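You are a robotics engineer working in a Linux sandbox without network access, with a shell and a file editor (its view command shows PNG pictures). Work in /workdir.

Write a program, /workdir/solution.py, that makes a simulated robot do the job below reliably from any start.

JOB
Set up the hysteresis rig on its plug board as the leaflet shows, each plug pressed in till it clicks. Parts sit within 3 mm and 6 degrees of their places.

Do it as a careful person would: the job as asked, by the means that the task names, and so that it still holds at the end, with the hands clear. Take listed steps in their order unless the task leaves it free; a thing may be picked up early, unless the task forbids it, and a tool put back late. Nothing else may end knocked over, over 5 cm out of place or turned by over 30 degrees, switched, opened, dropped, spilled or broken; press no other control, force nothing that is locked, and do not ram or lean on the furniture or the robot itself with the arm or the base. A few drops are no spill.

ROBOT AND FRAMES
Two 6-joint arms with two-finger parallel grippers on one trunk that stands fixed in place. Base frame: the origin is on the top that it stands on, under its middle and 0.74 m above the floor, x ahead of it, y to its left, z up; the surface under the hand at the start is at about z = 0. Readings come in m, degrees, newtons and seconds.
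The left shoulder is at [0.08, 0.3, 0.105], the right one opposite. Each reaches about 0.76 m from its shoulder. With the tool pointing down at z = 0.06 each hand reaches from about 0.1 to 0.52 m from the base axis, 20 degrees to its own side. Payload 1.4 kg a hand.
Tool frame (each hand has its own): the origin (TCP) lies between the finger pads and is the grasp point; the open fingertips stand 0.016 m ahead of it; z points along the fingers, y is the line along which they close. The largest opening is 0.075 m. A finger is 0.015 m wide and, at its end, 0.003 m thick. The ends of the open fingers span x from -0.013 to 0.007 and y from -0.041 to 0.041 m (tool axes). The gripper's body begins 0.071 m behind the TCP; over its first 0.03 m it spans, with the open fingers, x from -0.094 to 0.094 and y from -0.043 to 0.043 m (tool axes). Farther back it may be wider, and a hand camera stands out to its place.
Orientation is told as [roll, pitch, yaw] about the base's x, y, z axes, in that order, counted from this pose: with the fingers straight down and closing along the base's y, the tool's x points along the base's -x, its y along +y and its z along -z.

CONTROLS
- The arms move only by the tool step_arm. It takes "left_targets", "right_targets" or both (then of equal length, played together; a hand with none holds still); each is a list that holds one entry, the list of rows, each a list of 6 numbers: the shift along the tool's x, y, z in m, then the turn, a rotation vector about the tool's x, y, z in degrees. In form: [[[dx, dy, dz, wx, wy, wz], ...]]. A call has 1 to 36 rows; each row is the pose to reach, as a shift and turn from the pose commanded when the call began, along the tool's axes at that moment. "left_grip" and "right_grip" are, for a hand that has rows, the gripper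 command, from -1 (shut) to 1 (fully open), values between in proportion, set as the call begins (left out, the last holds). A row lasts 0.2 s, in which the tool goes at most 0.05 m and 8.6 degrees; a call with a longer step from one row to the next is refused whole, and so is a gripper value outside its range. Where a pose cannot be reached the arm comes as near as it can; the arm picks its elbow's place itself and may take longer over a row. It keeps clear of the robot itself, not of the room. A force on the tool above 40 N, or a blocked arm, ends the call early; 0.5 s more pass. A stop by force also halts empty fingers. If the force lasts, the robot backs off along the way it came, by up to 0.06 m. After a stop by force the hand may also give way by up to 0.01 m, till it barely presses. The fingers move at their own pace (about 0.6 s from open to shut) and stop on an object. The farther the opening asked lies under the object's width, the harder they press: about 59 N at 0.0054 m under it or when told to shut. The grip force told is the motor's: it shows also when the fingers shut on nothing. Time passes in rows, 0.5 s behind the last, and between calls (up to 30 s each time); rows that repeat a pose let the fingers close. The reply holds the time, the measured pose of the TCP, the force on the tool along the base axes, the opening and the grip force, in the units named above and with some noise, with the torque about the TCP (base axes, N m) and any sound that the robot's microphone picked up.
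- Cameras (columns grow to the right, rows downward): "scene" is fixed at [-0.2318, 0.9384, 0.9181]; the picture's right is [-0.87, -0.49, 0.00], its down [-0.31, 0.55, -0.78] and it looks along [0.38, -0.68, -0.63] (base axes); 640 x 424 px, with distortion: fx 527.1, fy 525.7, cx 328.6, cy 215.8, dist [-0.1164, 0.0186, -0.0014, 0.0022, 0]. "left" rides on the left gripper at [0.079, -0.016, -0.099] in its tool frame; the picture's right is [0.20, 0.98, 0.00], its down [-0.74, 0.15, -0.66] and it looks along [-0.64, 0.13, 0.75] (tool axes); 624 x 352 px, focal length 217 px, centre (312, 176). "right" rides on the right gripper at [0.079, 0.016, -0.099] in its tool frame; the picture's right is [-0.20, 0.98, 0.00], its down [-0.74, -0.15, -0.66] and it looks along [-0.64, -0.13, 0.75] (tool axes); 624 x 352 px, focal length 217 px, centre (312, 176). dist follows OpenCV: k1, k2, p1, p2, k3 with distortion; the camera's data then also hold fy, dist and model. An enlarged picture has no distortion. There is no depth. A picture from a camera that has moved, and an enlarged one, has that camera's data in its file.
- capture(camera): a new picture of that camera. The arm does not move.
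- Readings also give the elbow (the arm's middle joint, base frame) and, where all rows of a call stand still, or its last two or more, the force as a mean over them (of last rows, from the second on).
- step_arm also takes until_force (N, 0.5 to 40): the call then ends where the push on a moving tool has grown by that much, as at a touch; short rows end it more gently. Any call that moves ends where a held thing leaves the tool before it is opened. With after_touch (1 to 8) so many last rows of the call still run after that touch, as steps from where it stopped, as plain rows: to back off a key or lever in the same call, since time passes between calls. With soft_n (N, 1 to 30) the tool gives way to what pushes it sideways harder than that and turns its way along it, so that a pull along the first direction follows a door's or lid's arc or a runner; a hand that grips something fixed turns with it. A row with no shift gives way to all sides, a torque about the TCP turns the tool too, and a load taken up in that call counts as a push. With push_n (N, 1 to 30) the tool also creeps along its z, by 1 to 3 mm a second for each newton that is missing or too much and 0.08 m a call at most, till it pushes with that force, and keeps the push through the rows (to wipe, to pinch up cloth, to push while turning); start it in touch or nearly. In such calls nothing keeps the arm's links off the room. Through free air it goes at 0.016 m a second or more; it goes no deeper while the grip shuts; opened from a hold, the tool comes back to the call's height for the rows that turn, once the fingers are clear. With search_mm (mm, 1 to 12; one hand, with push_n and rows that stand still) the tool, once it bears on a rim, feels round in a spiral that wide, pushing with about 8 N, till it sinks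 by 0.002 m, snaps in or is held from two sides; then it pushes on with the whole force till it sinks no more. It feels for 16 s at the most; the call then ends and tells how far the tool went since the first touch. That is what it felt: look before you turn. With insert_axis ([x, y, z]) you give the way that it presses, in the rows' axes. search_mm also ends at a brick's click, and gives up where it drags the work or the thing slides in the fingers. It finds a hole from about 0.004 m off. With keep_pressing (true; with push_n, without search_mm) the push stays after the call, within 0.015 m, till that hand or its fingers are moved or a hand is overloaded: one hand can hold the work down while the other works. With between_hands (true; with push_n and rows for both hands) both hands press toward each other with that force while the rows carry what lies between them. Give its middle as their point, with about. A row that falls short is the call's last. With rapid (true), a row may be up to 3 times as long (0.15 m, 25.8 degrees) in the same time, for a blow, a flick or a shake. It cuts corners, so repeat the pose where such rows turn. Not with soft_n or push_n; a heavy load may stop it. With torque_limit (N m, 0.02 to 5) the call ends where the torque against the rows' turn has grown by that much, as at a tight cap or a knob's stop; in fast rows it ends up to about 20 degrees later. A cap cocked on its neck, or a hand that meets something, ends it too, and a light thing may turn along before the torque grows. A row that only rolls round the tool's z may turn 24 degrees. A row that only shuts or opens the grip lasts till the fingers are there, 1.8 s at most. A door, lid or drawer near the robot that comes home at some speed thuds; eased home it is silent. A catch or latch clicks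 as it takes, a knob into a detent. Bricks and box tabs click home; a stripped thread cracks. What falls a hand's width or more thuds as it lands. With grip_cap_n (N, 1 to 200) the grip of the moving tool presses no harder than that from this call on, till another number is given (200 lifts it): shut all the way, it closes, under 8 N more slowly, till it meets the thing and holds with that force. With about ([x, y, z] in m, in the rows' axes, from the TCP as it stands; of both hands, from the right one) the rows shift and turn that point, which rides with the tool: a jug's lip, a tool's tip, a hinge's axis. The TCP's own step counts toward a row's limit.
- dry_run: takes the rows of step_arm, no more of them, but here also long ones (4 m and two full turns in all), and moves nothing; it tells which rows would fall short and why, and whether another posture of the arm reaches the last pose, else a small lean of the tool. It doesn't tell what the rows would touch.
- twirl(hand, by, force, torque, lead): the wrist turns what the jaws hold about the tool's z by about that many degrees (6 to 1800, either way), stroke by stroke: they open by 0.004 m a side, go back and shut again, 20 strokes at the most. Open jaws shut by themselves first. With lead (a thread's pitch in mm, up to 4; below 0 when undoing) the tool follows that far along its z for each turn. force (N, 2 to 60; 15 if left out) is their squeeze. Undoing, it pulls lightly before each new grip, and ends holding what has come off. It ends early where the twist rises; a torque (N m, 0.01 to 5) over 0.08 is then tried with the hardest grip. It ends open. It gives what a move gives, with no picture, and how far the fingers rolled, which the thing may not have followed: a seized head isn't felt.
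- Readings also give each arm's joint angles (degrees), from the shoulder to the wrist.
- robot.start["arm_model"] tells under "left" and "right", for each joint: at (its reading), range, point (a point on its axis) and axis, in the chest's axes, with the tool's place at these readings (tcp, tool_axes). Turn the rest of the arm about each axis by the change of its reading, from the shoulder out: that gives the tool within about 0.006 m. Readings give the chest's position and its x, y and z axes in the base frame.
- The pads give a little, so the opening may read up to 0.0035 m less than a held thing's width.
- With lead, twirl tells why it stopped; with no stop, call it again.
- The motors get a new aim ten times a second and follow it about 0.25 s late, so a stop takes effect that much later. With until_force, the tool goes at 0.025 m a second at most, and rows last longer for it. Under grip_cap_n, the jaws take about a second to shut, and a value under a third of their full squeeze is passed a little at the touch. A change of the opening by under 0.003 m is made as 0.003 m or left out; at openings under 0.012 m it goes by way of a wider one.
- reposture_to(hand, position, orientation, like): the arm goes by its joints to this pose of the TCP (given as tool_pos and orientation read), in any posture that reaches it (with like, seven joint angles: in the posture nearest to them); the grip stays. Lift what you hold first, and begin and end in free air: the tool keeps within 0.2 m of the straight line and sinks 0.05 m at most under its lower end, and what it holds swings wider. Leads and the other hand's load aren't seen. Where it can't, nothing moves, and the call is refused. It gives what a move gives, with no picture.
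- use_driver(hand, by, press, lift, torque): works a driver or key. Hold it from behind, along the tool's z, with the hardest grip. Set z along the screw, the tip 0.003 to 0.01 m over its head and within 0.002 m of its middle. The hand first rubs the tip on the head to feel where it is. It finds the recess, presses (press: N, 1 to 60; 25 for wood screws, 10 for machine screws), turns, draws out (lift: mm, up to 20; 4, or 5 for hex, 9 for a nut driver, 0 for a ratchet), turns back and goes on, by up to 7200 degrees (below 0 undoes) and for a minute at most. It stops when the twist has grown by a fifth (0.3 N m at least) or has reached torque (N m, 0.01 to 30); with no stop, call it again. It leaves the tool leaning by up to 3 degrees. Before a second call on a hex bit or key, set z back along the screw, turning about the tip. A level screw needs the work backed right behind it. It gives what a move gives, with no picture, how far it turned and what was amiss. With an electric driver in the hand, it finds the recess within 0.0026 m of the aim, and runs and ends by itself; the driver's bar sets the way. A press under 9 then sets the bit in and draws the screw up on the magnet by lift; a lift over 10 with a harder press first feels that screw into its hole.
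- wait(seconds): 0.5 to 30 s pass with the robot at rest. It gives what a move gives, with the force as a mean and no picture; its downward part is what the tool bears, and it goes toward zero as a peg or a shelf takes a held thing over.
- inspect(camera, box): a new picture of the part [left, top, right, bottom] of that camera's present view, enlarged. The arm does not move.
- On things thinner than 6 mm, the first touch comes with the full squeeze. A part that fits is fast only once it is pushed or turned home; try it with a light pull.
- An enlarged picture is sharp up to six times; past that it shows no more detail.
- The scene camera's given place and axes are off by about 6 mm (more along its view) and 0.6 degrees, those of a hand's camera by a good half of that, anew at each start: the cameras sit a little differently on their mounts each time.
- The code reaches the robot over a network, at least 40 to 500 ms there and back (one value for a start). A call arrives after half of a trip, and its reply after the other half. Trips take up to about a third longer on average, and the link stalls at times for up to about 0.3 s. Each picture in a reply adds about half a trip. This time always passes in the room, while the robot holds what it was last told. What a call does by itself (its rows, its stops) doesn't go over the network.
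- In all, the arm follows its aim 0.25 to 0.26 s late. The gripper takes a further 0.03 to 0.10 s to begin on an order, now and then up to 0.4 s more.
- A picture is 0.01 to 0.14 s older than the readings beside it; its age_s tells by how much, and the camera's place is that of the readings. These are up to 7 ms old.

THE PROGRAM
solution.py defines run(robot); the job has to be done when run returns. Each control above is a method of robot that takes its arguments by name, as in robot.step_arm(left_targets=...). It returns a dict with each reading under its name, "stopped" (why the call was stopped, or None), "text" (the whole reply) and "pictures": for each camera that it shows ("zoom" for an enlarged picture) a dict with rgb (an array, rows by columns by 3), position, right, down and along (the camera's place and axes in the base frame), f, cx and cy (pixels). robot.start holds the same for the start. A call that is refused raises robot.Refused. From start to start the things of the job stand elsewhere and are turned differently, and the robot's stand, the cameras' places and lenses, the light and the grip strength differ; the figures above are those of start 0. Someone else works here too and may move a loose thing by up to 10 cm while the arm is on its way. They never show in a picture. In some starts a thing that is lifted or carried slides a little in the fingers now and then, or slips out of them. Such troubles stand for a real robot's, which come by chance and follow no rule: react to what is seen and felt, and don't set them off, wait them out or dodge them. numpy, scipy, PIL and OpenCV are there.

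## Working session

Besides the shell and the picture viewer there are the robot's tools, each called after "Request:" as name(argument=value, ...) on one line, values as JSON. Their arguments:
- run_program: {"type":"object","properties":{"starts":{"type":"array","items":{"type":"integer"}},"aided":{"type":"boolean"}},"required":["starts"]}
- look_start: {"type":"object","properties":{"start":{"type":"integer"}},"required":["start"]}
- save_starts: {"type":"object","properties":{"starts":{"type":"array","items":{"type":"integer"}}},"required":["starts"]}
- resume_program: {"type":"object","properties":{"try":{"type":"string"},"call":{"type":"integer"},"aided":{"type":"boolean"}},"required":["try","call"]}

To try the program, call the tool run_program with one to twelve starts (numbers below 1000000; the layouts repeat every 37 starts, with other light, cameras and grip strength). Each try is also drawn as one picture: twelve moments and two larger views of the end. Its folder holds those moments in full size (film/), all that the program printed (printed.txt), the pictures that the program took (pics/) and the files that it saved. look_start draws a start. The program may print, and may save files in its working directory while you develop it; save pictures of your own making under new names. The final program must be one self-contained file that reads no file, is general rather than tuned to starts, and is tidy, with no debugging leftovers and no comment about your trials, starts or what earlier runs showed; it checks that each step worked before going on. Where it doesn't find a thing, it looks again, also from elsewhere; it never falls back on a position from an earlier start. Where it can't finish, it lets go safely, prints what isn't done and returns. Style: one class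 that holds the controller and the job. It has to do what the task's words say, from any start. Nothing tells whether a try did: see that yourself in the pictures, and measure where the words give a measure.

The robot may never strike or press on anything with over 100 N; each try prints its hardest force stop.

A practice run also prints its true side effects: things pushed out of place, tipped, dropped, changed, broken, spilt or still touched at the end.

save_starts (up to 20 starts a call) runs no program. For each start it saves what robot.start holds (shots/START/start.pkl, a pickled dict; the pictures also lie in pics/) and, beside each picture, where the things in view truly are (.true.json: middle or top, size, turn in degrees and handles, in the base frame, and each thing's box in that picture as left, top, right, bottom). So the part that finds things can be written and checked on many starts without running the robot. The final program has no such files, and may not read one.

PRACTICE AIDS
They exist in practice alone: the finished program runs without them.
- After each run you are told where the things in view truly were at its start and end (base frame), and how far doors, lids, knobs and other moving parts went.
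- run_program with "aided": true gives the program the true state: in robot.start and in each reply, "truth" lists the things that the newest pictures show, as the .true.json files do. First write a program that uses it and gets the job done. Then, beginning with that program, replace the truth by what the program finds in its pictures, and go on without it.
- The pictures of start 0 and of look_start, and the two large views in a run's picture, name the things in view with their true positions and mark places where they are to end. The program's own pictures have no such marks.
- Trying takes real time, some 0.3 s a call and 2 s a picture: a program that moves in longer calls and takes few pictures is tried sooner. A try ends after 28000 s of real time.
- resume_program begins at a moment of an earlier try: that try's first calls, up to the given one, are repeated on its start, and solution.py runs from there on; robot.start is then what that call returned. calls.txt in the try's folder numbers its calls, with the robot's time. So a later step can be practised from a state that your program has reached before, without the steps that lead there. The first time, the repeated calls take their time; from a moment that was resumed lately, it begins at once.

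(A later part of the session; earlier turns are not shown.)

```bash
cd /workdir && cat src/a_geom.py src/b_shapes.py
```

```text
"""Sets up the hysteresis rig on its plug board.

Poses are 4 x 4 matrices in the table's frame, in metres; shapes are written in millimetres and angles in degrees.
"""
import itertools
from types import SimpleNamespace as Record

import cv2
import numpy as np
from scipy.spatial import ConvexHull
from scipy.spatial.transform import Rotation

MM = 1e-3
DEG = np.pi / 180
HANDS = ("left", "right")
SIDE = {"left": 1, "right": -1}
OTHER = {"left": "right", "right": "left"}


# ---------------------------------------------------------------- poses

def shift(x=0.0, y=0.0, z=0.0):
    pose = np.eye(4)
    pose[:3, 3] = x, y, z
    return pose


def turn(axis, degrees):
    """Rotation about axis 0, 1 or 2; an array of angles gives an array of poses."""
    angle = np.asarray(degrees, float) * DEG
    pose = np.zeros(angle.shape + (4, 4))
    i, j = (axis + 1) % 3, (axis + 2) % 3
    pose[..., axis, axis] = pose[..., 3, 3] = 1
    pose[..., i, i] = pose[..., j, j] = np.cos(angle)
    pose[..., j, i] = np.sin(angle)
    pose[..., i, j] = -np.sin(angle)
    return pose


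def inverse(pose):
    return np.linalg.inv(pose)


def pose_of(twist):
    """Pose from a shift and a rotation vector."""
    pose = shift(*twist[:3])
    pose[:3, :3] = cv2.Rodrigues(np.array(twist[3:], float))[0]
    return pose


def twist_of(pose):
    return np.r_[pose[:3, 3], Rotation.from_matrix(pose[:3, :3]).as_rotvec()]


def apart(a, b):
    """Distance and angle between two poses."""
    twist = twist_of(inverse(a) @ b)
    return np.linalg.norm(twist[:3]), np.linalg.norm(twist[3:]) / DEG


def carry(pose, points):
    return points @ np.swapaxes(pose[..., :3, :3], -1, -2) + pose[..., None, :3, 3]


def unit(vectors):
    return vectors / (np.linalg.norm(vectors, axis=-1, keepdims=True) + 1e-12)


def stiffness(millimetres, degrees):
    """Information matrix of a pose from its standard deviations, given for all axes or for each."""
    return np.diag(np.r_[np.ones(3) * millimetres * MM, np.ones(3) * degrees * DEG] ** -2.0)


def loosened(information, slack):
    """What is left of a measurement's information when its viewpoint has this slack (an information matrix)."""
    return information - information @ np.linalg.solve(information + slack, information)


DOWN = turn(1, 180)


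# ---------------------------------------------------------------- the arms

UPPER_ARM, FOREARM, FOREARM_BEND, WRIST, HAND, CRANK = 0.264, 0.2523, 13.77, 0.0739, 0.1666, 0.043
JOINT_LOW = np.array([-100, -85, 8, -88, -88, -118.0])
JOINT_HIGH = np.array([100, 110, 170, 88, 88, 118.0])
LINK_MASSES = ((1, 1.2, 0.13), (2, 1.0, 0.125), (3, 0.45, 0.06), (4, 0.4, 0.03), (5, 0.7, 0.075))


def arm_root(hand):
    return np.array([0.06, 0.3 * SIDE[hand], 0.105])


def link_poses(hand, joints):
    """Poses of the six links and of the tool."""
    q = np.moveaxis(np.asarray(joints, float), -1, 0)
    steps = (shift(*arm_root(hand)) @ turn(2, q[0]), shift(x=0.02) @ turn(1, q[1]),
             shift(z=UPPER_ARM) @ turn(1, q[2] - FOREARM_BEND), shift(z=FOREARM) @ turn(1, q[3] + FOREARM_BEND),
             shift(z=WRIST) @ turn(0, q[4]), turn(2, -q[5]), shift(CRANK, 0, HAND))
    return list(itertools.accumulate(steps, np.matmul))


def forward(hand, joints):
    return link_poses(hand, joints)[-1]


def backward(hand, tool):
    """Joint angles for one tool pose or many; NaN where the arm is too short."""
    wrist = tool[..., :3, 3] - HAND * tool[..., :3, 2] - CRANK * tool[..., :3, 0] - arm_root(hand)
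    swing = np.arctan2(wrist[..., 1], wrist[..., 0]) / DEG
    local = turn(2, -swing) @ tool
    lean = -np.arcsin(np.clip(local[..., 1, 2], -1, 1)) / DEG
    pitch = np.arctan2(local[..., 0, 2], local[..., 2, 2]) % (2 * np.pi)
    rest = turn(0, -lean) @ turn(1, -pitch / DEG) @ local
    roll = -np.arctan2(rest[..., 1, 0], rest[..., 0, 0]) / DEG
    out = np.hypot(wrist[..., 0], wrist[..., 1]) - 0.02 - WRIST * np.sin(pitch)
    up = wrist[..., 2] - WRIST * np.cos(pitch)
    cosine = (out ** 2 + up ** 2 - UPPER_ARM ** 2 - FOREARM ** 2) / (2 * UPPER_ARM * FOREARM)
    bend = np.arccos(np.where(abs(cosine) < 1, cosine, np.nan))
    shoulder = (np.arctan2(out, up) - np.arctan2(FOREARM * np.sin(bend), UPPER_ARM + FOREARM * np.cos(bend))) / DEG
    elbow = bend / DEG + FOREARM_BEND
    return np.stack([swing, shoulder, elbow, pitch / DEG - shoulder - elbow, lean, roll], -1)


def joint_room(joints):
    """Degrees left to the nearest joint limit; a nearly straight elbow counts as one."""
    room = np.minimum(joints - JOINT_LOW, JOINT_HIGH - joints)
    room[..., 2] = np.minimum(room[..., 2], joints[..., 2] - FOREARM_BEND - 14)
    return np.nan_to_num(room.min(-1), nan=-99)


def gravity_torques(hand, joints):
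    links = link_poses(hand, joints)
    torques = np.zeros(np.shape(joints))
    for joint, column in ((1, 1), (2, 1), (3, 1), (4, 0)):
        axis = links[joint][..., :3, column]
        for link, mass, along in LINK_MASSES[joint - 1:]:
            lever = links[link][..., :3, 3] + along * links[link][..., :3, 2] - links[joint][..., :3, 3]
            torques[..., joint] += 9.81 * mass * (axis[..., 1] * lever[..., 0] - axis[..., 0] * lever[..., 1])
    return torques


# ---------------------------------------------------------------- shapes

TABLE_COLOUR = np.array([0.86, 1.0, 0.945])
# Tones are redness, yellowness and brightness, once the camera's colour cast is taken out.
PALETTE = {"table": [(-0.14, -0.02, 0.78), (-0.14, -0.02, 0.55), (-0.15, 0, 0.36)],
           "white": [(0, 0.01, 1), (0, 0, 0.75), (0.01, 0.02, 0.56), (0.07, 0.13, 0.55)],
           "dark": [(-0.01, -0.03, 0.15), (-0.03, -0.06, 0.38), (0.1, 0.2, 0.16), (-0.09, 0, 0.2), (0.04, 0.08, 0.27)],
           "wood": [(0.12, 0.26, 0.92), (0.17, 0.36, 0.85), (0.17, 0.36, 0.6), (0.16, 0.33, 0.4)],
           "yellow": [(0.1, 0.6, 0.85), (0.14, 0.9, 0.8), (0.2, 1.3, 0.6), (0.12, 0.8, 0.45), (0.22, 1.1, 0.45)],
           "orange": [(0.45, 0.55, 0.9), (0.58, 0.8, 0.85), (0.67, 1, 0.6), (0.56, 0.75, 0.5), (0.38, 0.53, 0.5), (0.42, 0.5, 0.25)],
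           "green": [(-0.4, 0.05, 0.7), (-0.65, 0.1, 0.5), (-0.45, 0.27, 0.3), (-0.4, 0.1, 0.35)],
           "red": [(0.6, 0.28, 0.85), (0.85, 0.47, 0.75), (1, 0.6, 0.55), (0.72, 0.42, 0.4)],
           "blue": [(-0.22, -0.45, 0.8), (-0.4, -0.75, 0.75), (-0.3, -0.6, 0.35)]}
LABEL = {name: index for index, name in enumerate([*PALETTE, "unseen", "metal", "paper"])}
CORNERS = np.array(list(itertools.product((-1, 1), repeat=3)), float)
OUTLINE, CREASE, DARK_INSIDE, DARK_LINE = range(4)


def convex(points):
    """A convex solid as its corners and outward planes."""
    points = np.array(points, float)
    return Record(corners=points, planes=np.unique(ConvexHull(points).equations.round(6), axis=0))


def placed(solids, pose):
    back = inverse(pose)
    return [Record(corners=carry(pose, s.corners), planes=s.planes @ back) for s in solids]


def clearance(points, solids):
    """How far each point lies outside of the nearest solid (a lower bound, negative inside)."""
    result = np.full(points.shape[:-1], 1.0)
    low, high = points.reshape(-1, 3).min(0) - 0.03, points.reshape(-1, 3).max(0) + 0.03
    for solid in solids:
        a, b = solid.corners.min(0), solid.corners.max(0)
        if (a > high).any() or (b < low).any():
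            continue
        near = ((points > a - 0.03) & (points < b + 0.03)).all(-1)
        result[near] = np.minimum(result[near], (points[near] @ solid.planes[:, :3].T + solid.planes[:, 3]).max(-1))
    return result


def hidden(eye, points, solids, margin=0.0, short=0.0):
    """Which points cannot be seen from the eye; the solids grow by margin and the sight lines stop short."""
    result = np.zeros(len(points), bool)
    rays = points - eye
    length = np.linalg.norm(rays, axis=1)
    rays = rays / length[:, None]
    for solid in solids:
        middle = solid.corners.mean(0)
        radius = np.linalg.norm(solid.corners - middle, axis=1).max() + 2 * max(margin, 0)
        along = rays @ (middle - eye)
        near = np.flatnonzero(((middle - eye) @ (middle - eye) - along ** 2 < radius ** 2)
                              & (along - radius < length) & ~result)
        if len(near):
            height = solid.planes[:, :3] @ eye + solid.planes[:, 3] - margin
            slope = rays[near] @ solid.planes[:, :3].T + 1e-12
            enter = np.where(slope < 0, -height / slope, 0.004).max(1)
            leave = np.where(slope > 0, -height / slope, 9).min(1)
            result[near] = enter < np.minimum(leave, length[near] - short)
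    return result


def stroke(path, kind, step=4.0):
    """Marks along a printed line or colour border; the dark side of a border is on the left."""
    marks = []
    for a, b in zip(np.array(path[:-1], float), np.array(path[1:], float)):
        count = max(1, round(np.linalg.norm(b - a) / step))
        marks += [np.r_[(a + (b - a) * (i + 0.5) / count) * MM, unit(b - a), kind] for i in range(count)]
    return marks


def dot(x, y, z, radius):
    return [np.r_[np.array([x + radius * np.cos(a), y + radius * np.sin(a), z]) * MM, -np.sin(a), np.cos(a), 0, DARK_INSIDE]
            for a in np.arange(8) * np.pi / 4]


def spread_out(points, count):
    """The indices of so many of the points, as far from one another as can be."""
    chosen, distance = [], np.full(len(points), 9.0)
    for _ in range(count):
        chosen.append(distance.argmax())
        distance = np.minimum(distance, np.linalg.norm(points - points[chosen[-1]], axis=1))
    return np.array(chosen)


def build(blocks, marks=(), step=2.5, probed_above=-99):
    """A shape from blocks (x0, x1, y0, y1, z0, z1, edge radius, colour) and marks printed on faces that look up."""
    spans = np.sort(np.array([b[:6] for b in blocks], float).reshape(-1, 3, 2), axis=2) * MM
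    middles, halves = spans.mean(2), (spans[..., 1] - spans[..., 0]) / 2
    solids = [convex(m + h * CORNERS) for m, h in zip(middles, halves)]
    edges, colours = [], []
    for middle, half, block in zip(middles, halves, blocks):
        radius = block[6] * MM
        for axis, s, t in itertools.product(range(3), (-1, 1), (-1, 1)):
            along, a, b = np.eye(3)[axis], s * np.eye(3)[(axis + 1) % 3], t * np.eye(3)[(axis + 2) % 3]
            length = 2 * (half[axis] - radius)
            count = round(length / (step * MM))
            for i in range(count):
                point = middle + (a + b) * half + along * length * ((i + 0.5) / count - 0.5)
                probes = point + 0.2 * MM * np.array([a - b, b - a, a + b])
                if (abs(probes[:, None] - middles) < halves).all(2).any():
                    continue
                edges.append(np.r_[point - (a + b) * radius, along, a, b, radius])
                colours.append(LABEL[block[7]])
    edges, colours = np.array(edges), np.array(colours)
    outward = edges[:, 6:9] + edges[:, 9:12]
    skin = edges[:, :3] + outward * edges[:, 12:]
    plain = colours == colours[0]
    probes = np.flatnonzero(plain & (skin[:, 2] > probed_above * MM))
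    probes = probes[spread_out(skin[probes], 36)]
    return Record(solids=solids, edges=edges, colours=colours, marks=np.array(marks).reshape(-1, 7), skin=skin,
                  outline=np.concatenate([skin[spread_out(skin, 70)]] + [s.corners for s in solids]),
                  inner=skin[probes] - outward[probes] * 1.5 * MM, outer=skin[probes] + outward[probes] * 3.5 * MM,
                  half=np.ptp(skin[plain], axis=0) / 2, middle=(skin[plain].min(0) + skin[plain].max(0)) / 2)


BOARD_TOP, BLOCK_TOP, TRAY_TOP = 26, 20, 8
SOCKETS = {"link": [(-92, 40), (92, 40), (-60, -52), (0, -52), (60, -52)],
           "white": [(-140, 40)], "yellow": [(-120, -52)], "orange": [(140, 40)], "green": [(120, -52)]}
COILS = {"red": -34, "blue": 34}
CRADLE_Y = 40
BLOCK_SOCKETS = list(itertools.product((-52, 0, 52), (-66, 0, 66)))


def board_shape():
    z = BOARD_TOP
    blocks = [(-165, 165, -95, 95, 10, z, 0, "white")]
    wires = [[(-116, -61.5), (-64, -61.5)], [(-56, -61.5), (-4, -61.5)], [(4, -42.5), (56, -42.5)], [(64, -61.5), (116, -61.5)]]
    marks = []
    for s in (-1, 1):
        blocks += [(s * 44.7, s * 49.5, 24.5, 55.5, z, 38, 0, "dark"), (s * 14, s * 44.7, 24.5, 29.3, z, 38, 0, "dark"),
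                   (s * 14, s * 44.7, 50.7, 55.5, z, 38, 0, "dark")]
        wires += [[(s * x, y) for x, y in wire] for wire in (
            [(140, 54), (140, 72), (157, 72), (157, -15), (120, -15), (120, -38)], [(88, 49.5), (56, 49.5)],
            [(136, 30.5), (96, 30.5)], [(34, 18), (34, -5), (60, -5), (60, -38)])]
    for wire in wires:
        marks += stroke([(x, y, z) for x, y in wire], DARK_LINE)
    for x, y in sum(SOCKETS.values(), []):
        marks += dot(x, y - 9.5, z, 2.1) + dot(x, y + 9.5, z, 2.1)
    return build(blocks, marks, step=5)


def block_shape():
    marks = [m for x, y in BLOCK_SOCKETS for d in (-9.5, 9.5) for m in dot(x, y + d, BLOCK_TOP, 2.3)]
    return build([(-85, 85, -105, 105, 0, BLOCK_TOP, 1, "wood")], marks, step=5)


def plug_shape(colour):
    pins = [(-2, 2, y - 2, y + 2, -14, 0, 1.9, "metal") for y in (-9.5, 9.5)]
    bar = [(-1.25, 1.25, -11.1, 11.1, 28, 28.25, 0, "white")] if colour == "dark" else []
    return build([(-9, 9, -18, 18, 0, 28, 1.7, colour)] + pins + bar, step=2)


def coil_shape(colour):
    blocks = []
    for z0, z1, outer, tint in ((-20, -16.6, 21.5, colour), (-16.6, 16.6, 20.3, "metal"), (16.6, 20, 21.5, colour)):
        for s in (-1, 1):
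            blocks += [(-outer, outer, s * 10.6, s * outer, z0, z1, 0, tint), (s * 10.6, s * outer, -10.6, 10.6, z0, z1, 0, tint)]
    return build(blocks, probed_above=19)


def core_shape():
    return build([(-44, 44, -10, 10, 0, 20, 0.4, "dark")] + [(s * 24, s * 44, -10, 10, 20, 70, 0.4, "dark") for s in (-1, 1)])


def yoke_shape():
    blocks = [(-44, 44, -10, 10, 0, 20, 0.4, "dark")]
    for s in (-1, 1):
        blocks += [(s * 44, s * 47.8, -13.8, 13.8, -7, 12, 0.7, "dark")]
        blocks += [(s * 26, s * 44, t * 10, t * 13.8, -7, 12, 0.7, "dark") for t in (-1, 1)]
    return build(blocks)


def leaflet_shape():
    lines = [[(x, -145, 0), (x, 118, 0)] for x in (-103, -2, 100)] + [[(-203, y, 0), (200, y, 0)] for y in (-13.5, 118.5)]
    return build([(-212, 212, -152.5, 152.5, -4, 0, 0, "white")], sum((stroke(line, DARK_LINE, 12) for line in lines), []), step=8)


SHAPES = {"board": board_shape(), "leaflet": leaflet_shape(), "block": block_shape(), "tray": build([(-85, 85, -105, 105, 0, TRAY_TOP, 2.8, "wood")], step=5),
          "link": plug_shape("dark"), "core": core_shape(), "yoke": yoke_shape(),
          **{colour: plug_shape(colour) for colour in ("white", "yellow", "orange", "green")},
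          **{colour: coil_shape(colour) for colour in ("red", "blue")}}


def finger_solids(side):
    """A finger whose pad lies at y = 0, from its cross-sections (z, back edge, thickness)."""
    sections = ((16, -5, 3), (-14, -32, 8), (-38, -57, 17.5), (-53, -94, 23), (-69, -94, 25))
    return [convex([np.array([x, side * y, z]) * MM for z, back, thick in pair for x in (back, 7) for y in (0, thick)])
            for pair in zip(sections, sections[1:])]


def cuboid(x0, x1, y0, y1, z0, z1):
    return convex(np.array(list(itertools.product((x0, x1), (y0, y1), (z0, z1)))) * MM)


FINGERS = {side: finger_solids(side) for side in (-1, 1)}
PALM = [cuboid(-94, 7, -43, 43, -90, -60), cuboid(-94, -14, -29, 29, -195, -90)]
CAMERA = {hand: [cuboid(68, 97, -16 * s - 14, -16 * s + 14, -123, -94)] for hand, s in SIDE.items()}
STALK = {hand: [cuboid(-14, 68, -8 * s - 12, -8 * s + 12, -124, -104)] for hand, s in SIDE.items()}


def gripper_solids(width):
    return placed(FINGERS[-1], shift(y=-width / 2)) + placed(FINGERS[1], shift(y=width / 2)) + PALM
```

```bash
cd /workdir && cat src/g_rig.py | head -420
```

```text
# ---------------------------------------------------------------- the robot at work

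# Joint angles of the right arm; the left arm mirrors them.
PARK = (-40, -15, 105, 80, 0, 0)
SURVEY = [(-35, -9, 93, 80, -17, 7), (-7, -16, 95, 77, 14, 78), (2, 13, 80, 74, 36, 99), (42, -8, 102, 79, 20, 107),
          (52, -13, 100, 77, -5, -32), (30, -31, 128, 25, 44, -93), (49, 1, 86, 79, 11, -87), (-37, 5, 88, 82, -45, -83),
          (0, 8, 107, 80, -39, -34)]
MIRROR = {"right": np.ones(6), "left": np.array([-1, 1, 1, 1, -1, -1])}
PLAY = np.array([0.6, 0, 0, 0.5, 1, 1.2])
WIDEST, LOOKING = 0.075, 0.019
CORE_SEAT = shift(0, CRADLE_Y * MM, BOARD_TOP * MM)
# The leaflet's steps: the parts of each and their places on the board.
STEPS = [[(kind, shift(x * MM, y * MM, BOARD_TOP * MM)) for kind in kinds for x, y in SOCKETS[kind]]
         for kinds in (("link",), ("white", "yellow", "orange", "green"))]
STEPS += [[("core", CORE_SEAT)], *([(kind, CORE_SEAT @ shift(x * MM, 0, 0.04))] for kind, x in COILS.items()),
          [("yoke", CORE_SEAT @ shift(z=0.07))]]
NAMES = {"link": "link plug", "white": "fuse plug", "yellow": "yellow resistor plug", "orange": "orange resistor plug",
         "green": "capacitor plug", "core": "ferrite core", "red": "red coil", "blue": "blue coil", "yoke": "ferrite yoke"}
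MOST_TROUBLES, MOST_TRANSFERS = 14, 70


class HysteresisRig:
    """The controller of both arms and the job. Whatever goes wrong raises RuntimeError and leads to a new survey."""

    def __init__(self, robot):
        self.robot, self.rng = robot, np.random.default_rng(0)
        self.read, self.joints, self.width = {}, {}, {}
        self.note(robot.start)
        self.aim, self.aim_known = dict(self.read), dict.fromkeys(HANDS, True)
        self.lens = {hand: robot.start["pictures"][hand] for hand in HANDS}
        self.mounts = {hand: inverse(self.read[hand]) @ self.camera_pose(self.lens[hand]) for hand in HANDS}
        self.errors = np.zeros(ERROR_COUNT)
        self.arms = {hand: arm_errors(self.errors, hand) for hand in HANDS}
        self.cast, self.slabs, self.parts, self.cloth = {}, {}, [], np.zeros(MAP_SIZE, np.float32)
        self.steps = [[Record(kind=kind, pose=pose, part=None) for kind, pose in step] for step in STEPS]
        self.held, self.way_out, self.stations, self.shunned, self.clicked = None, {}, [], [], False

    # ------------------------------------------------------------ moving

    def note(self, reply):
        self.reply = reply
        for hand in HANDS:
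            pose = shift(*reply[hand + "_tool_pos"])
            pose[:3, :3] = Rotation.from_euler("xyz", reply[hand + "_orientation"], degrees=True).as_matrix() @ DOWN[:3, :3]
            self.read[hand], self.joints[hand], self.width[hand] = pose, backward(hand, pose), reply[hand + "_grip_width"]

    def tool(self, hand):
        return true_tool(self.arms[hand], self.joints[hand])

    def lag(self, hand):
        """How far the tool is above the pose that it was sent to: it grows as the tool presses on something."""
        return self.read[hand][2, 3] - self.aim[hand][2, 3]

    def play(self, hand, rows, touching=False, **options):
        """Sends the arm through rows of joint angles and keeps track of the pose that it was last sent to."""
        if joint_room(np.array(rows)).min() < -1:
            raise RuntimeError("a pose is out of reach")
        poses = forward(hand, np.array(rows))
        for first in range(0, len(poses), 36):
            steps = [twist_of(inverse(self.aim[hand]) @ pose) / (1, 1, 1, DEG, DEG, DEG) for pose in poses[first:first + 36]]
            self.note(self.robot.step_arm(**{hand + "_targets": [np.array(steps).tolist()]}, **options))
            self.aim[hand] = poses[first:first + 36][-1]
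            self.clicked |= "snap" in self.reply["text"]
            self.trace_move(hand, len(steps), touching, options)  #D
            if self.reply["stopped"]:
                self.aim[hand], self.aim_known[hand] = self.read[hand], False
                raise RuntimeError(f"the arm was stopped: {self.reply['stopped']}")
        if not touching:
            miss, known = twist_of(inverse(self.aim[hand]) @ self.read[hand]), self.aim_known[hand]
            self.aim_known[hand] = not known or np.linalg.norm(miss[:3]) < 7 * MM
            if not self.aim_known[hand]:
                raise RuntimeError("the arm fell short")
            self.aim[hand] = self.aim[hand] @ pose_of(miss * (0.25 if known else 1))

    def follow(self, hand, waypoints, pace=0.04, **options):
        """Moves through joint waypoints, slowly at both ends."""
        waypoints = [backward(hand, self.aim[hand]), *waypoints]
        if not np.isfinite(waypoints).all():
            raise RuntimeError("a pose is out of reach")
        dense = np.concatenate([np.linspace(a, b, 25) for a, b in zip(waypoints, waypoints[1:])])
        poses = forward(hand, dense)
        way = np.r_[0, np.cumsum([max(distance, angle * 0.005) + 1e-7 for distance, angle in map(apart, poses, poses[1:])])]
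        speed = np.minimum(min(pace, 0.038), 0.008 + 0.5 * np.minimum(way, way[-1] - way))
        clock = np.r_[0, np.cumsum(np.diff(way) / np.maximum(speed[1:], speed[:-1]))]
        ticks = np.linspace(0, clock[-1], int(clock[-1]) + 2)[1:]
        rows = np.stack([np.interp(ticks, clock, column) for column in dense.T], 1)
        self.play(hand, [*rows, rows[-1]], **options)

    def line(self, hand, tool, pace=0.02, **options):
        """Moves the tool straight to a pose."""
        start = true_tool(self.arms[hand], backward(hand, self.aim[hand]))
        twist = twist_of(inverse(start) @ tool)
        self.follow(hand, joints_for(self.arms[hand], np.array([start @ pose_of(twist * k / 4) for k in (1, 2, 3, 4)])), pace, **options)

    def ease_to(self, hand, tool):
        """Comes down to a pose with every joint turning one way, so that its play always lies on the same side."""
        joints, above = joints_for(self.arms[hand], np.array([tool, shift(z=6 * MM) @ tool]))
        start = above + np.where(above - joints > -0.1, PLAY, -PLAY)
        self.play(hand, [start, start, (start + joints) / 2, joints, joints])

    def set_fingers(self, hand, opening, touching=True):
        self.play(hand, [backward(hand, self.aim[hand])], touching, **self.grip(hand, opening))

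    @staticmethod
    def grip(hand, opening):
        return {hand + "_grip": float(np.clip(2 * opening / WIDEST - 1, -1, 1))}

    def heights(self, without=None, more=()):
        """The height map of everything that is known to stand on the table."""
        slabs = {name: pose for name, pose in self.slabs.items() if name != "leaflet"}
        leaflet = leaflet_solids(self.slabs["leaflet"]) if "leaflet" in self.slabs else []
        return height_map([*FIXTURES, *leaflet, *solids_of(slabs, self.standing(without)), *more])

    def standing(self, without=None):
        return [part for part in self.parts if part is not without and not (self.held and part is self.held.part)]

    def holds(self, hand):
        return self.held is not None and self.held.hand == hand

    def tool_points(self, hand, opening):
        """Points on the gripper and on what it holds."""
        if self.holds(hand):
            return np.r_[gripper_points(hand, self.width[hand]), carry(inverse(self.held.grasp), SHAPES[self.held.part.kind].outline)]
        return gripper_points(hand, opening)

    def travel(self, hand, joints, opening=LOOKING):
        """Goes round or over everything to these joint angles; the other arm is parked first."""
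        other = OTHER[hand]
        if not np.allclose(joints, PARK * MIRROR[hand]):
            self.park(other)
        heights = self.heights(more=arm_solids(self.arms[other], self.joints[other], self.width[other]))
        near_map, points = widened(heights, MM) - 2 * MM, self.tool_points(hand, opening)
        for margin, cloth in ((0.02, self.cloth), (0.008, 0.5 * self.cloth)):
            path = route(near_map, widened(np.maximum(heights, cloth), margin), self.arms[hand], self.joints[hand], joints, points, self.rng)
            if path:
                return self.follow(hand, path, 2 * margin, **({} if self.holds(hand) else self.grip(hand, opening)))
        raise RuntimeError("there is no free way")

    def park(self, hand):
        if abs(self.joints[hand] - PARK * MIRROR[hand]).max() > 4:
            self.travel(hand, PARK * MIRROR[hand])

    def leave(self, hand):
        """Takes the hand out of a tight place by the way that was kept free for it."""
        if hand in self.way_out:
            self.line(hand, self.way_out.pop(hand))

    # ------------------------------------------------------------ looking

    @staticmethod
    def camera_pose(picture):
        u, _, v = np.linalg.svd(np.c_[picture["right"], picture["down"], picture["along"]])
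        pose = shift(*picture["position"])
        pose[:3, :3] = u @ v
        return pose

    def mount(self, hand):
        return self.mounts[hand] @ self.arms[hand].mount

    def picture(self, hand, box=None):
        """A view from the hand's camera, enlarged to the box if one is given."""
        reply = self.robot.inspect(camera=hand, box=box) if box else self.robot.capture(camera=hand)
        self.note(reply)
        picture = reply["pictures"]["zoom" if box else hand]
        view = Record(hand=hand, joints=self.joints[hand], rgb=picture["rgb"], f=picture["f"], whole=not box,
                      centre=np.array([picture["cx"], picture["cy"]]) - 0.5, carried=gripper_solids(self.width[hand]),
                      image=cv2.GaussianBlur(picture["rgb"], (0, 0), 0.6), blurred=cv2.GaussianBlur(picture["rgb"], (0, 0), 1.8))
        self.set_pose(view)
        self.trace_view(view)  #D
        return view

    def set_pose(self, view):
        tool = true_tool(self.arms[view.hand], view.joints)
        view.pose, view.obstacles = tool @ self.mount(view.hand), placed(view.carried, tool)

    def prepare(self, view, margin):
        """Labels the view's colours, leaving out the hand."""
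        view.labels = labelled(view.rgb, self.cast[view.hand])
        paint(view, view.obstacles, margin)
        return view

    def look(self, hand, point, size):
        """An enlarged view that takes in so many metres round the point."""
        lens = self.lens[hand]
        whole = np.array(lens["rgb"].shape[1::-1])
        x, y, z = carry(inverse(self.tool(hand) @ self.mount(hand)), point[None])[0]
        extent = whole * np.clip(size * lens["f"] / z / whole[1], 1 / 6, 1)
        corner = np.clip(np.array([x, y]) / z * lens["f"] + (lens["cx"], lens["cy"]) - extent / 2, 0, whole - extent)
        return self.prepare(self.picture(hand, np.r_[corner, corner + extent].round().astype(int).tolist()), MM)

    def with_load(self, view):
        """The view with what the hand holds counted as a part of the hand."""
        if self.holds(view.hand):
            view.carried = view.carried + placed(SHAPES[self.held.part.kind].solids, inverse(self.held.grasp))
            self.set_pose(view)
        return view

    def look_around(self, point, count, size=0.14):
        """Near views of a point from different sides."""
        far_map, solids = widened(np.maximum(self.heights(), self.cloth), 0.025), solids_of(self.slabs, self.standing())
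        choices = {hand: viewpoints(far_map, self.arms[hand], self.mount(hand), point, solids, self.tool_points(hand, LOOKING), self.rng)
                   for hand in HANDS}
        hand = max(HANDS, key=lambda hand: len(choices[hand][0]))
        joints, eyes = choices[hand]
        views = []
        for index in spread_out(eyes, min(count, len(eyes))) if len(eyes) else ():
            self.travel(hand, joints[index])
            views.append(self.prepare(self.with_load(self.look(hand, point, size)), 3 * MM))
        return views

    def survey(self):
        """Looks over the whole table with both hands, and learns from it where everything is, the hands included."""
        views = []
        for hand in HANDS:
            self.park(hand)
        for hand in HANDS:
            width, height = self.lens[hand]["rgb"].shape[1::-1]
            poses, heights = SURVEY * MIRROR[hand], widened(self.heights(), 0.012)
            for joints in poses[arm_is_clear(heights, self.arms[hand], poses, self.tool_points(hand, LOOKING))]:
                self.travel(hand, joints)
                boxes = [0, 0, width // 2, height // 2], [width // 2, 0, width, height // 2], None
                views += [self.with_load(self.picture(hand, box)) for box in boxes]
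            if hand not in self.cast:
                self.cast[hand] = colour_cast([view for view in views if view.hand == hand])
        self.locate_slabs([self.prepare(view, 3 * MM) for view in views])
        self.locate_parts(views)

    def locate_slabs(self, views):
        """Finds the board, the block, the tray and the leaflet, and the arms' errors from how they show."""
        wholes = [view for view in views if view.whole]

        def sightings(name, pose, reaches, prior):
            result = []
            for group in (views[first:first + 3] for first in range(0, len(views), 3)):
                found = fit(group if reaches[0] < 10 else group[2:], SHAPES[name], pose, prior, reaches)
                if found.count > 50 and found.score > 0.4:
                    information = loosened(found.information * found.score ** 4, stiffness(0.6, 0.12)) + np.eye(6)
                    result.append(Record(hand=group[0].hand, name=name, joints=group[0].joints, seen=inverse(group[0].pose) @ found.pose,
                                         root=np.linalg.cholesky(information).T, weight=(found.score - 0.4) * found.count))
            return result

        def learn(slabs, seen):
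            if len(seen) < 3:
                raise RuntimeError("the plug board does not show")
            self.errors, slabs, _ = calibrate(self.errors, slabs, seen, self.mounts)
            self.arms = {hand: arm_errors(self.errors, hand) for hand in HANDS}
            for view in views:
                self.set_pose(view)
            return slabs

        def guesses(name, planes, yaws, count):
            found = slab_guesses(wholes, name, planes, yaws)
            if len(found) < count:
                raise RuntimeError(f"the {name} does not show")
            return found[:count]

        board, = guesses("board", [shift(z=BOARD_TOP * MM)], range(0, 180, 6), 1)
        trials = [(pose, sightings("board", pose, (25, 15, 8, 4, 2, 1), stiffness(20, 4))) for pose in (board, board @ turn(2, 180))]
        board, seen = max(trials, key=lambda trial: sum(sighting.weight for sighting in trial[1]))
        slabs = learn({"board": board}, seen)
        slabs = learn(slabs, sightings("board", slabs["board"], (12, 7, 4, 2, 1), stiffness(10, 2)))
        woods = sorted(guesses("block", [shift(z=0.014)], range(0, 180, 4), 2), key=lambda pose: pose[1, 3])
        slabs.update(block=shift(z=0.006) @ woods[0], tray=shift(z=0.006) @ woods[1])
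        for reaches, prior in (((12, 7, 4, 2, 1), stiffness(8, 1.5)), ((5, 3, 2, 1), stiffness(4, 0.7))):
            slabs = learn(slabs, sum((sightings(name, pose, reaches, prior) for name, pose in slabs.items()), []))
        leaning = [shift(x=x) @ turn(2, -90) @ turn(0, 60) @ shift(y=0.1525) for x in np.arange(0.38, 0.6, 0.015)]
        slabs["leaflet"] = fit(wholes, SHAPES["leaflet"], *guesses("leaflet", leaning, [0], 1), stiffness(20, 2), (20, 12, 6, 3, 2)).pose
        for name, pose in slabs.items():
            self.move_slab(name, pose)

    def move_slab(self, name, pose):
        """Notes a slab's new place; what is seated in it goes along."""
        for part in self.parts:
            if part.on == name:
                part.pose = pose @ inverse(self.slabs[name]) @ part.pose
        self.slabs[name] = pose

    def goals(self):
        return [goal for step in self.steps for goal in step]

    def locate_parts(self, views):
        """Finds the parts that are not yet in place, with nearer looks where one is doubtful or missing."""
        self.check_goals(views)
        known = [goal.part for goal in self.goals() if goal.part]
        former = [part for part in self.standing() if all(part is not other for other in known)]
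        if self.held:
            self.held.part.pose = shift(z=1)
            known.append(self.held.part)
        for looks_left in (2, 1, 0):
            colours = colour_map(views, self.slabs, known)
            found = find_parts(views, colours, self.slabs, known, former, self.rng)
            for part in found:
                part.pose = part.pose if part.on else settled(part.kind, part.pose, self.slabs)
            self.parts = known + found
            self.cloth = cloth_heights(colours, solids_of(self.slabs, self.parts))
            self.trace_parts()  #D
            known = known + [part for part in found if part.merit > SURE]
            former = [part for part in found if part.merit <= SURE]
            points = [middle_of(part) for part in former]
            for kind, count in PART_COUNTS.items():
                if sum(part.kind == kind for part in self.parts) < count:
                    points += spots(colours, kind, solids_of(self.slabs, self.parts))[:2]
            if not points or not looks_left:
                return
            for point in points[:4]:
                views = views + self.look_around(point, 3)

    def check_goals(self, views):
        """Takes back every goal whose part these views plainly do not show in its place."""
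        for goal in self.goals():
            if goal.part:
                share, count = colour_share(views, SHAPES[goal.kind], goal.part.pose, solids_of(self.slabs, self.standing(goal.part)))
                self.trace("check", goal.kind, share=share, count=count)  #D
                if count > 12 and share < 0.3:
                    goal.part.on, goal.part = None, None

    def sight_slab(self, view, name):
        """Where this view shows the board or the block; its noted place follows by half."""
        others = {other: pose for other, pose in self.slabs.items() if other != name}
        obstacles = solids_of(others, self.standing()) + self.load_solids(view.hand)
        pose = self.slabs[name]
        frame = shift(*self.tool(view.hand)[:2, 3], pose[2, 3])
        found = refit(view, SHAPES[name], pose, frame, (4, 4, 1.5), (0.5, 0.5, 1.2), obstacles, self.rng)
        self.trace_fit(view, name, pose, found, obstacles)  #D
        if found.score < 0.4 or found.count < 20:
            raise RuntimeError(f"the {name} is not where it was")
        step = twist_of(inverse(frame) @ found.pose @ inverse(pose) @ frame) * (0.5, 0.5, 0, 0, 0, 0.5)
        self.move_slab(name, frame @ pose_of(step) @ inverse(frame) @ pose)
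        return found.pose

    def load_solids(self, hand):
        return placed(SHAPES[self.held.part.kind].solids, self.tool(hand) @ inverse(self.held.grasp)) if self.holds(hand) else []

    def sight(self, hand, part):
        """Where the hand, standing close before it, sees a part; also against the slab that it is seated in."""
        shape = SHAPES[part.kind]
        view = self.look(hand, middle_of(part), 0.12 if part.on or part.kind not in SOCKETS else 0.09)
        change, spread = np.eye(4), ((3.5, 3.5, 1.5), (2.5, 2.5, 5))
        if part.on:
            change, spread = self.sight_slab(view, part.on) @ inverse(self.slabs[part.on]), ((0.7, 0.7, 2), (1.2, 1.2, 1.5))
        obstacles = placed(solids_of(self.slabs, self.standing(part)), change)
        frame = change @ shift(*part.pose[:3, 3] if part.on else middle_of(part))
        found = refit(view, shape, change @ part.pose, frame, *spread, obstacles, self.rng)
        self.trace_fit(view, part.kind, change @ part.pose, found, obstacles)  #D
        if found.score < 0.35 or colour_share([view], shape, found.pose, obstacles)[0] < 0.4:
            raise RuntimeError(f"the {NAMES[part.kind]} is not where it was")
        part.pose = inverse(change) @ found.pose
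        return found.pose

    def sight_held(self, view):
        """Measures how the part lies in the fingers."""
        held, tool = self.held, self.tool(view.hand)
        shape, pose = SHAPES[held.part.kind], tool @ inverse(held.grasp)
        for millimetres, degrees in ((2, 3), (7, 15)):
            found = refit(view, shape, pose, tool, (millimetres, 0.5, millimetres), (1, degrees, 1), [], self.rng)
            self.trace_fit(view, held.part.kind, pose, found, [], "held")  #D
            if found.score > 0.42 and colour_share([view], shape, found.pose, [])[0] > 0.4:
                held.grasp = inverse(found.pose) @ tool
                return
        raise RuntimeError(f"the {NAMES[held.part.kind]} does not show in the fingers")

    def look_at_held(self):
        hand, shape = self.held.hand, SHAPES[self.held.part.kind]
        self.sight_held(self.look(hand, carry(self.tool(hand) @ inverse(self.held.grasp), shape.middle[None])[0], 0.05 + 2 * shape.half.max()))

    # ------------------------------------------------------------ planning

    def places_for(self, part, goal, heights, count):
        """The goal in every way round, and so many places where the part could be set down on its way."""
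        board = self.slabs["board"]
        turns = turn(2, np.arange(0, 360, 90 if part.kind in COILS else 180))
        places = [Record(pose=board @ goal.pose @ way, on="board", goal=goal, extra=0) for way in turns] if goal else []
        if count and goal and part.kind in SOCKETS:
            places += [Record(pose=seat @ way, on=name, goal=None, extra=1 if name == "block" else 3)
                       for name, seat in plug_seats(self.slabs) for way in turns
                       if all(apart(seat, other.pose)[0] > 0.03 for other in self.standing(part))]
        if count:
            centre = self.tool(self.held.hand)[:3, 3] if self.held else middle_of(part)
            free = np.maximum(heights, widened(self.cloth, 0.02) * (widened(self.cloth, 0.02) > 0.021))
            rests = [pose for kind, pose in self.stations if kind == part.kind] + list(resting_places(part.kind, free, centre, count, self.rng))
            places += [Record(pose=pose, on=None, goal=None, extra=0.5) for pose in rests]
        return places

    def place_costs(self, maps, hand, kind, grasps, places, gap=FINGER_GAPS[1]):
        """The cost of each place with each grasp; sockets have to be in the camera's view, and failures are shunned."""
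        poses, seated = np.array([place.pose for place in places]), np.array([place.on is not None for place in places])
        costs = handling_costs(maps, self.arms[hand], grasps, poses, np.where(seated, ENTRY[kind] + 0.018, 0.03), gap)
        dip = camera_dip(poses, grasps)
        costs += np.where(seated[:, None], np.where(dip > 0.33, 5 * np.maximum(0.62 - dip, 0), np.inf), 0.8 * np.maximum(0.4 - dip, 0))
        for failed in (tool for own, tool in self.shunned if own == hand):
            for i in np.flatnonzero(np.linalg.norm(poses[:, :3, 3] - failed[:3, 3], axis=1) < 0.09):
                tools = inverse(failed) @ poses[i] @ grasps.tool
                costs[i] += 2 * (np.linalg.norm(tools[:, :3, 3], axis=1) < 0.02) * (np.trace(tools[:, :3, :3], axis1=1, axis2=2) > 2.85)
        return costs

    def maps(self, part):
        heights = self.heights(part)
        return heights, [widened(heights, MM)] + [widened(np.maximum(heights, self.cloth), margin) for margin in (3 * MM, 6 * MM)]

    def plan(self, part, goal, count):
        """The cheapest chain of transfers that takes a part to its goal: its cost and its first grasp."""
        heights, maps = self.maps(part)
        grasps, places = GRASPS[part.kind], self.places_for(part, goal, heights, count)
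        costs = np.hstack([self.place_costs(maps, hand, part.kind, grasps, places) for hand in HANDS])
        arrived, holding = costs_to_go(costs, places)
        plan = Record(part=part, goal=goal, places=places, arrived=arrived, maps=maps)
        if self.held:
            plan.cost = self.best_place(plan)[0]
            return plan
        roomy, tight = (np.hstack([self.place_costs(maps, hand, part.kind, grasps, [part], gap)[0] for hand in HANDS]) for gap in FINGER_GAPS[1:])
        totals = np.minimum(roomy, tight + 0.7) + holding
        hand, index = divmod(totals.argmin(), len(grasps.tool))
        plan.cost, plan.hand, plan.grasp, plan.width = totals.min(), HANDS[hand], grasps.tool[index], grasps.width[index]
        return plan

    def best_place(self, plan):
        """The cheapest of the plan's places for the part as it lies in the fingers, and its cost."""
        held = self.held
        grasp = Record(tool=held.grasp[None], width=np.array([held.width]), cost=np.zeros(1))
        roomy, tight = (self.place_costs([plan.maps[0] - sunk, *plan.maps[1:]], held.hand, held.part.kind, grasp, plan.places, gap)[:, 0]
```

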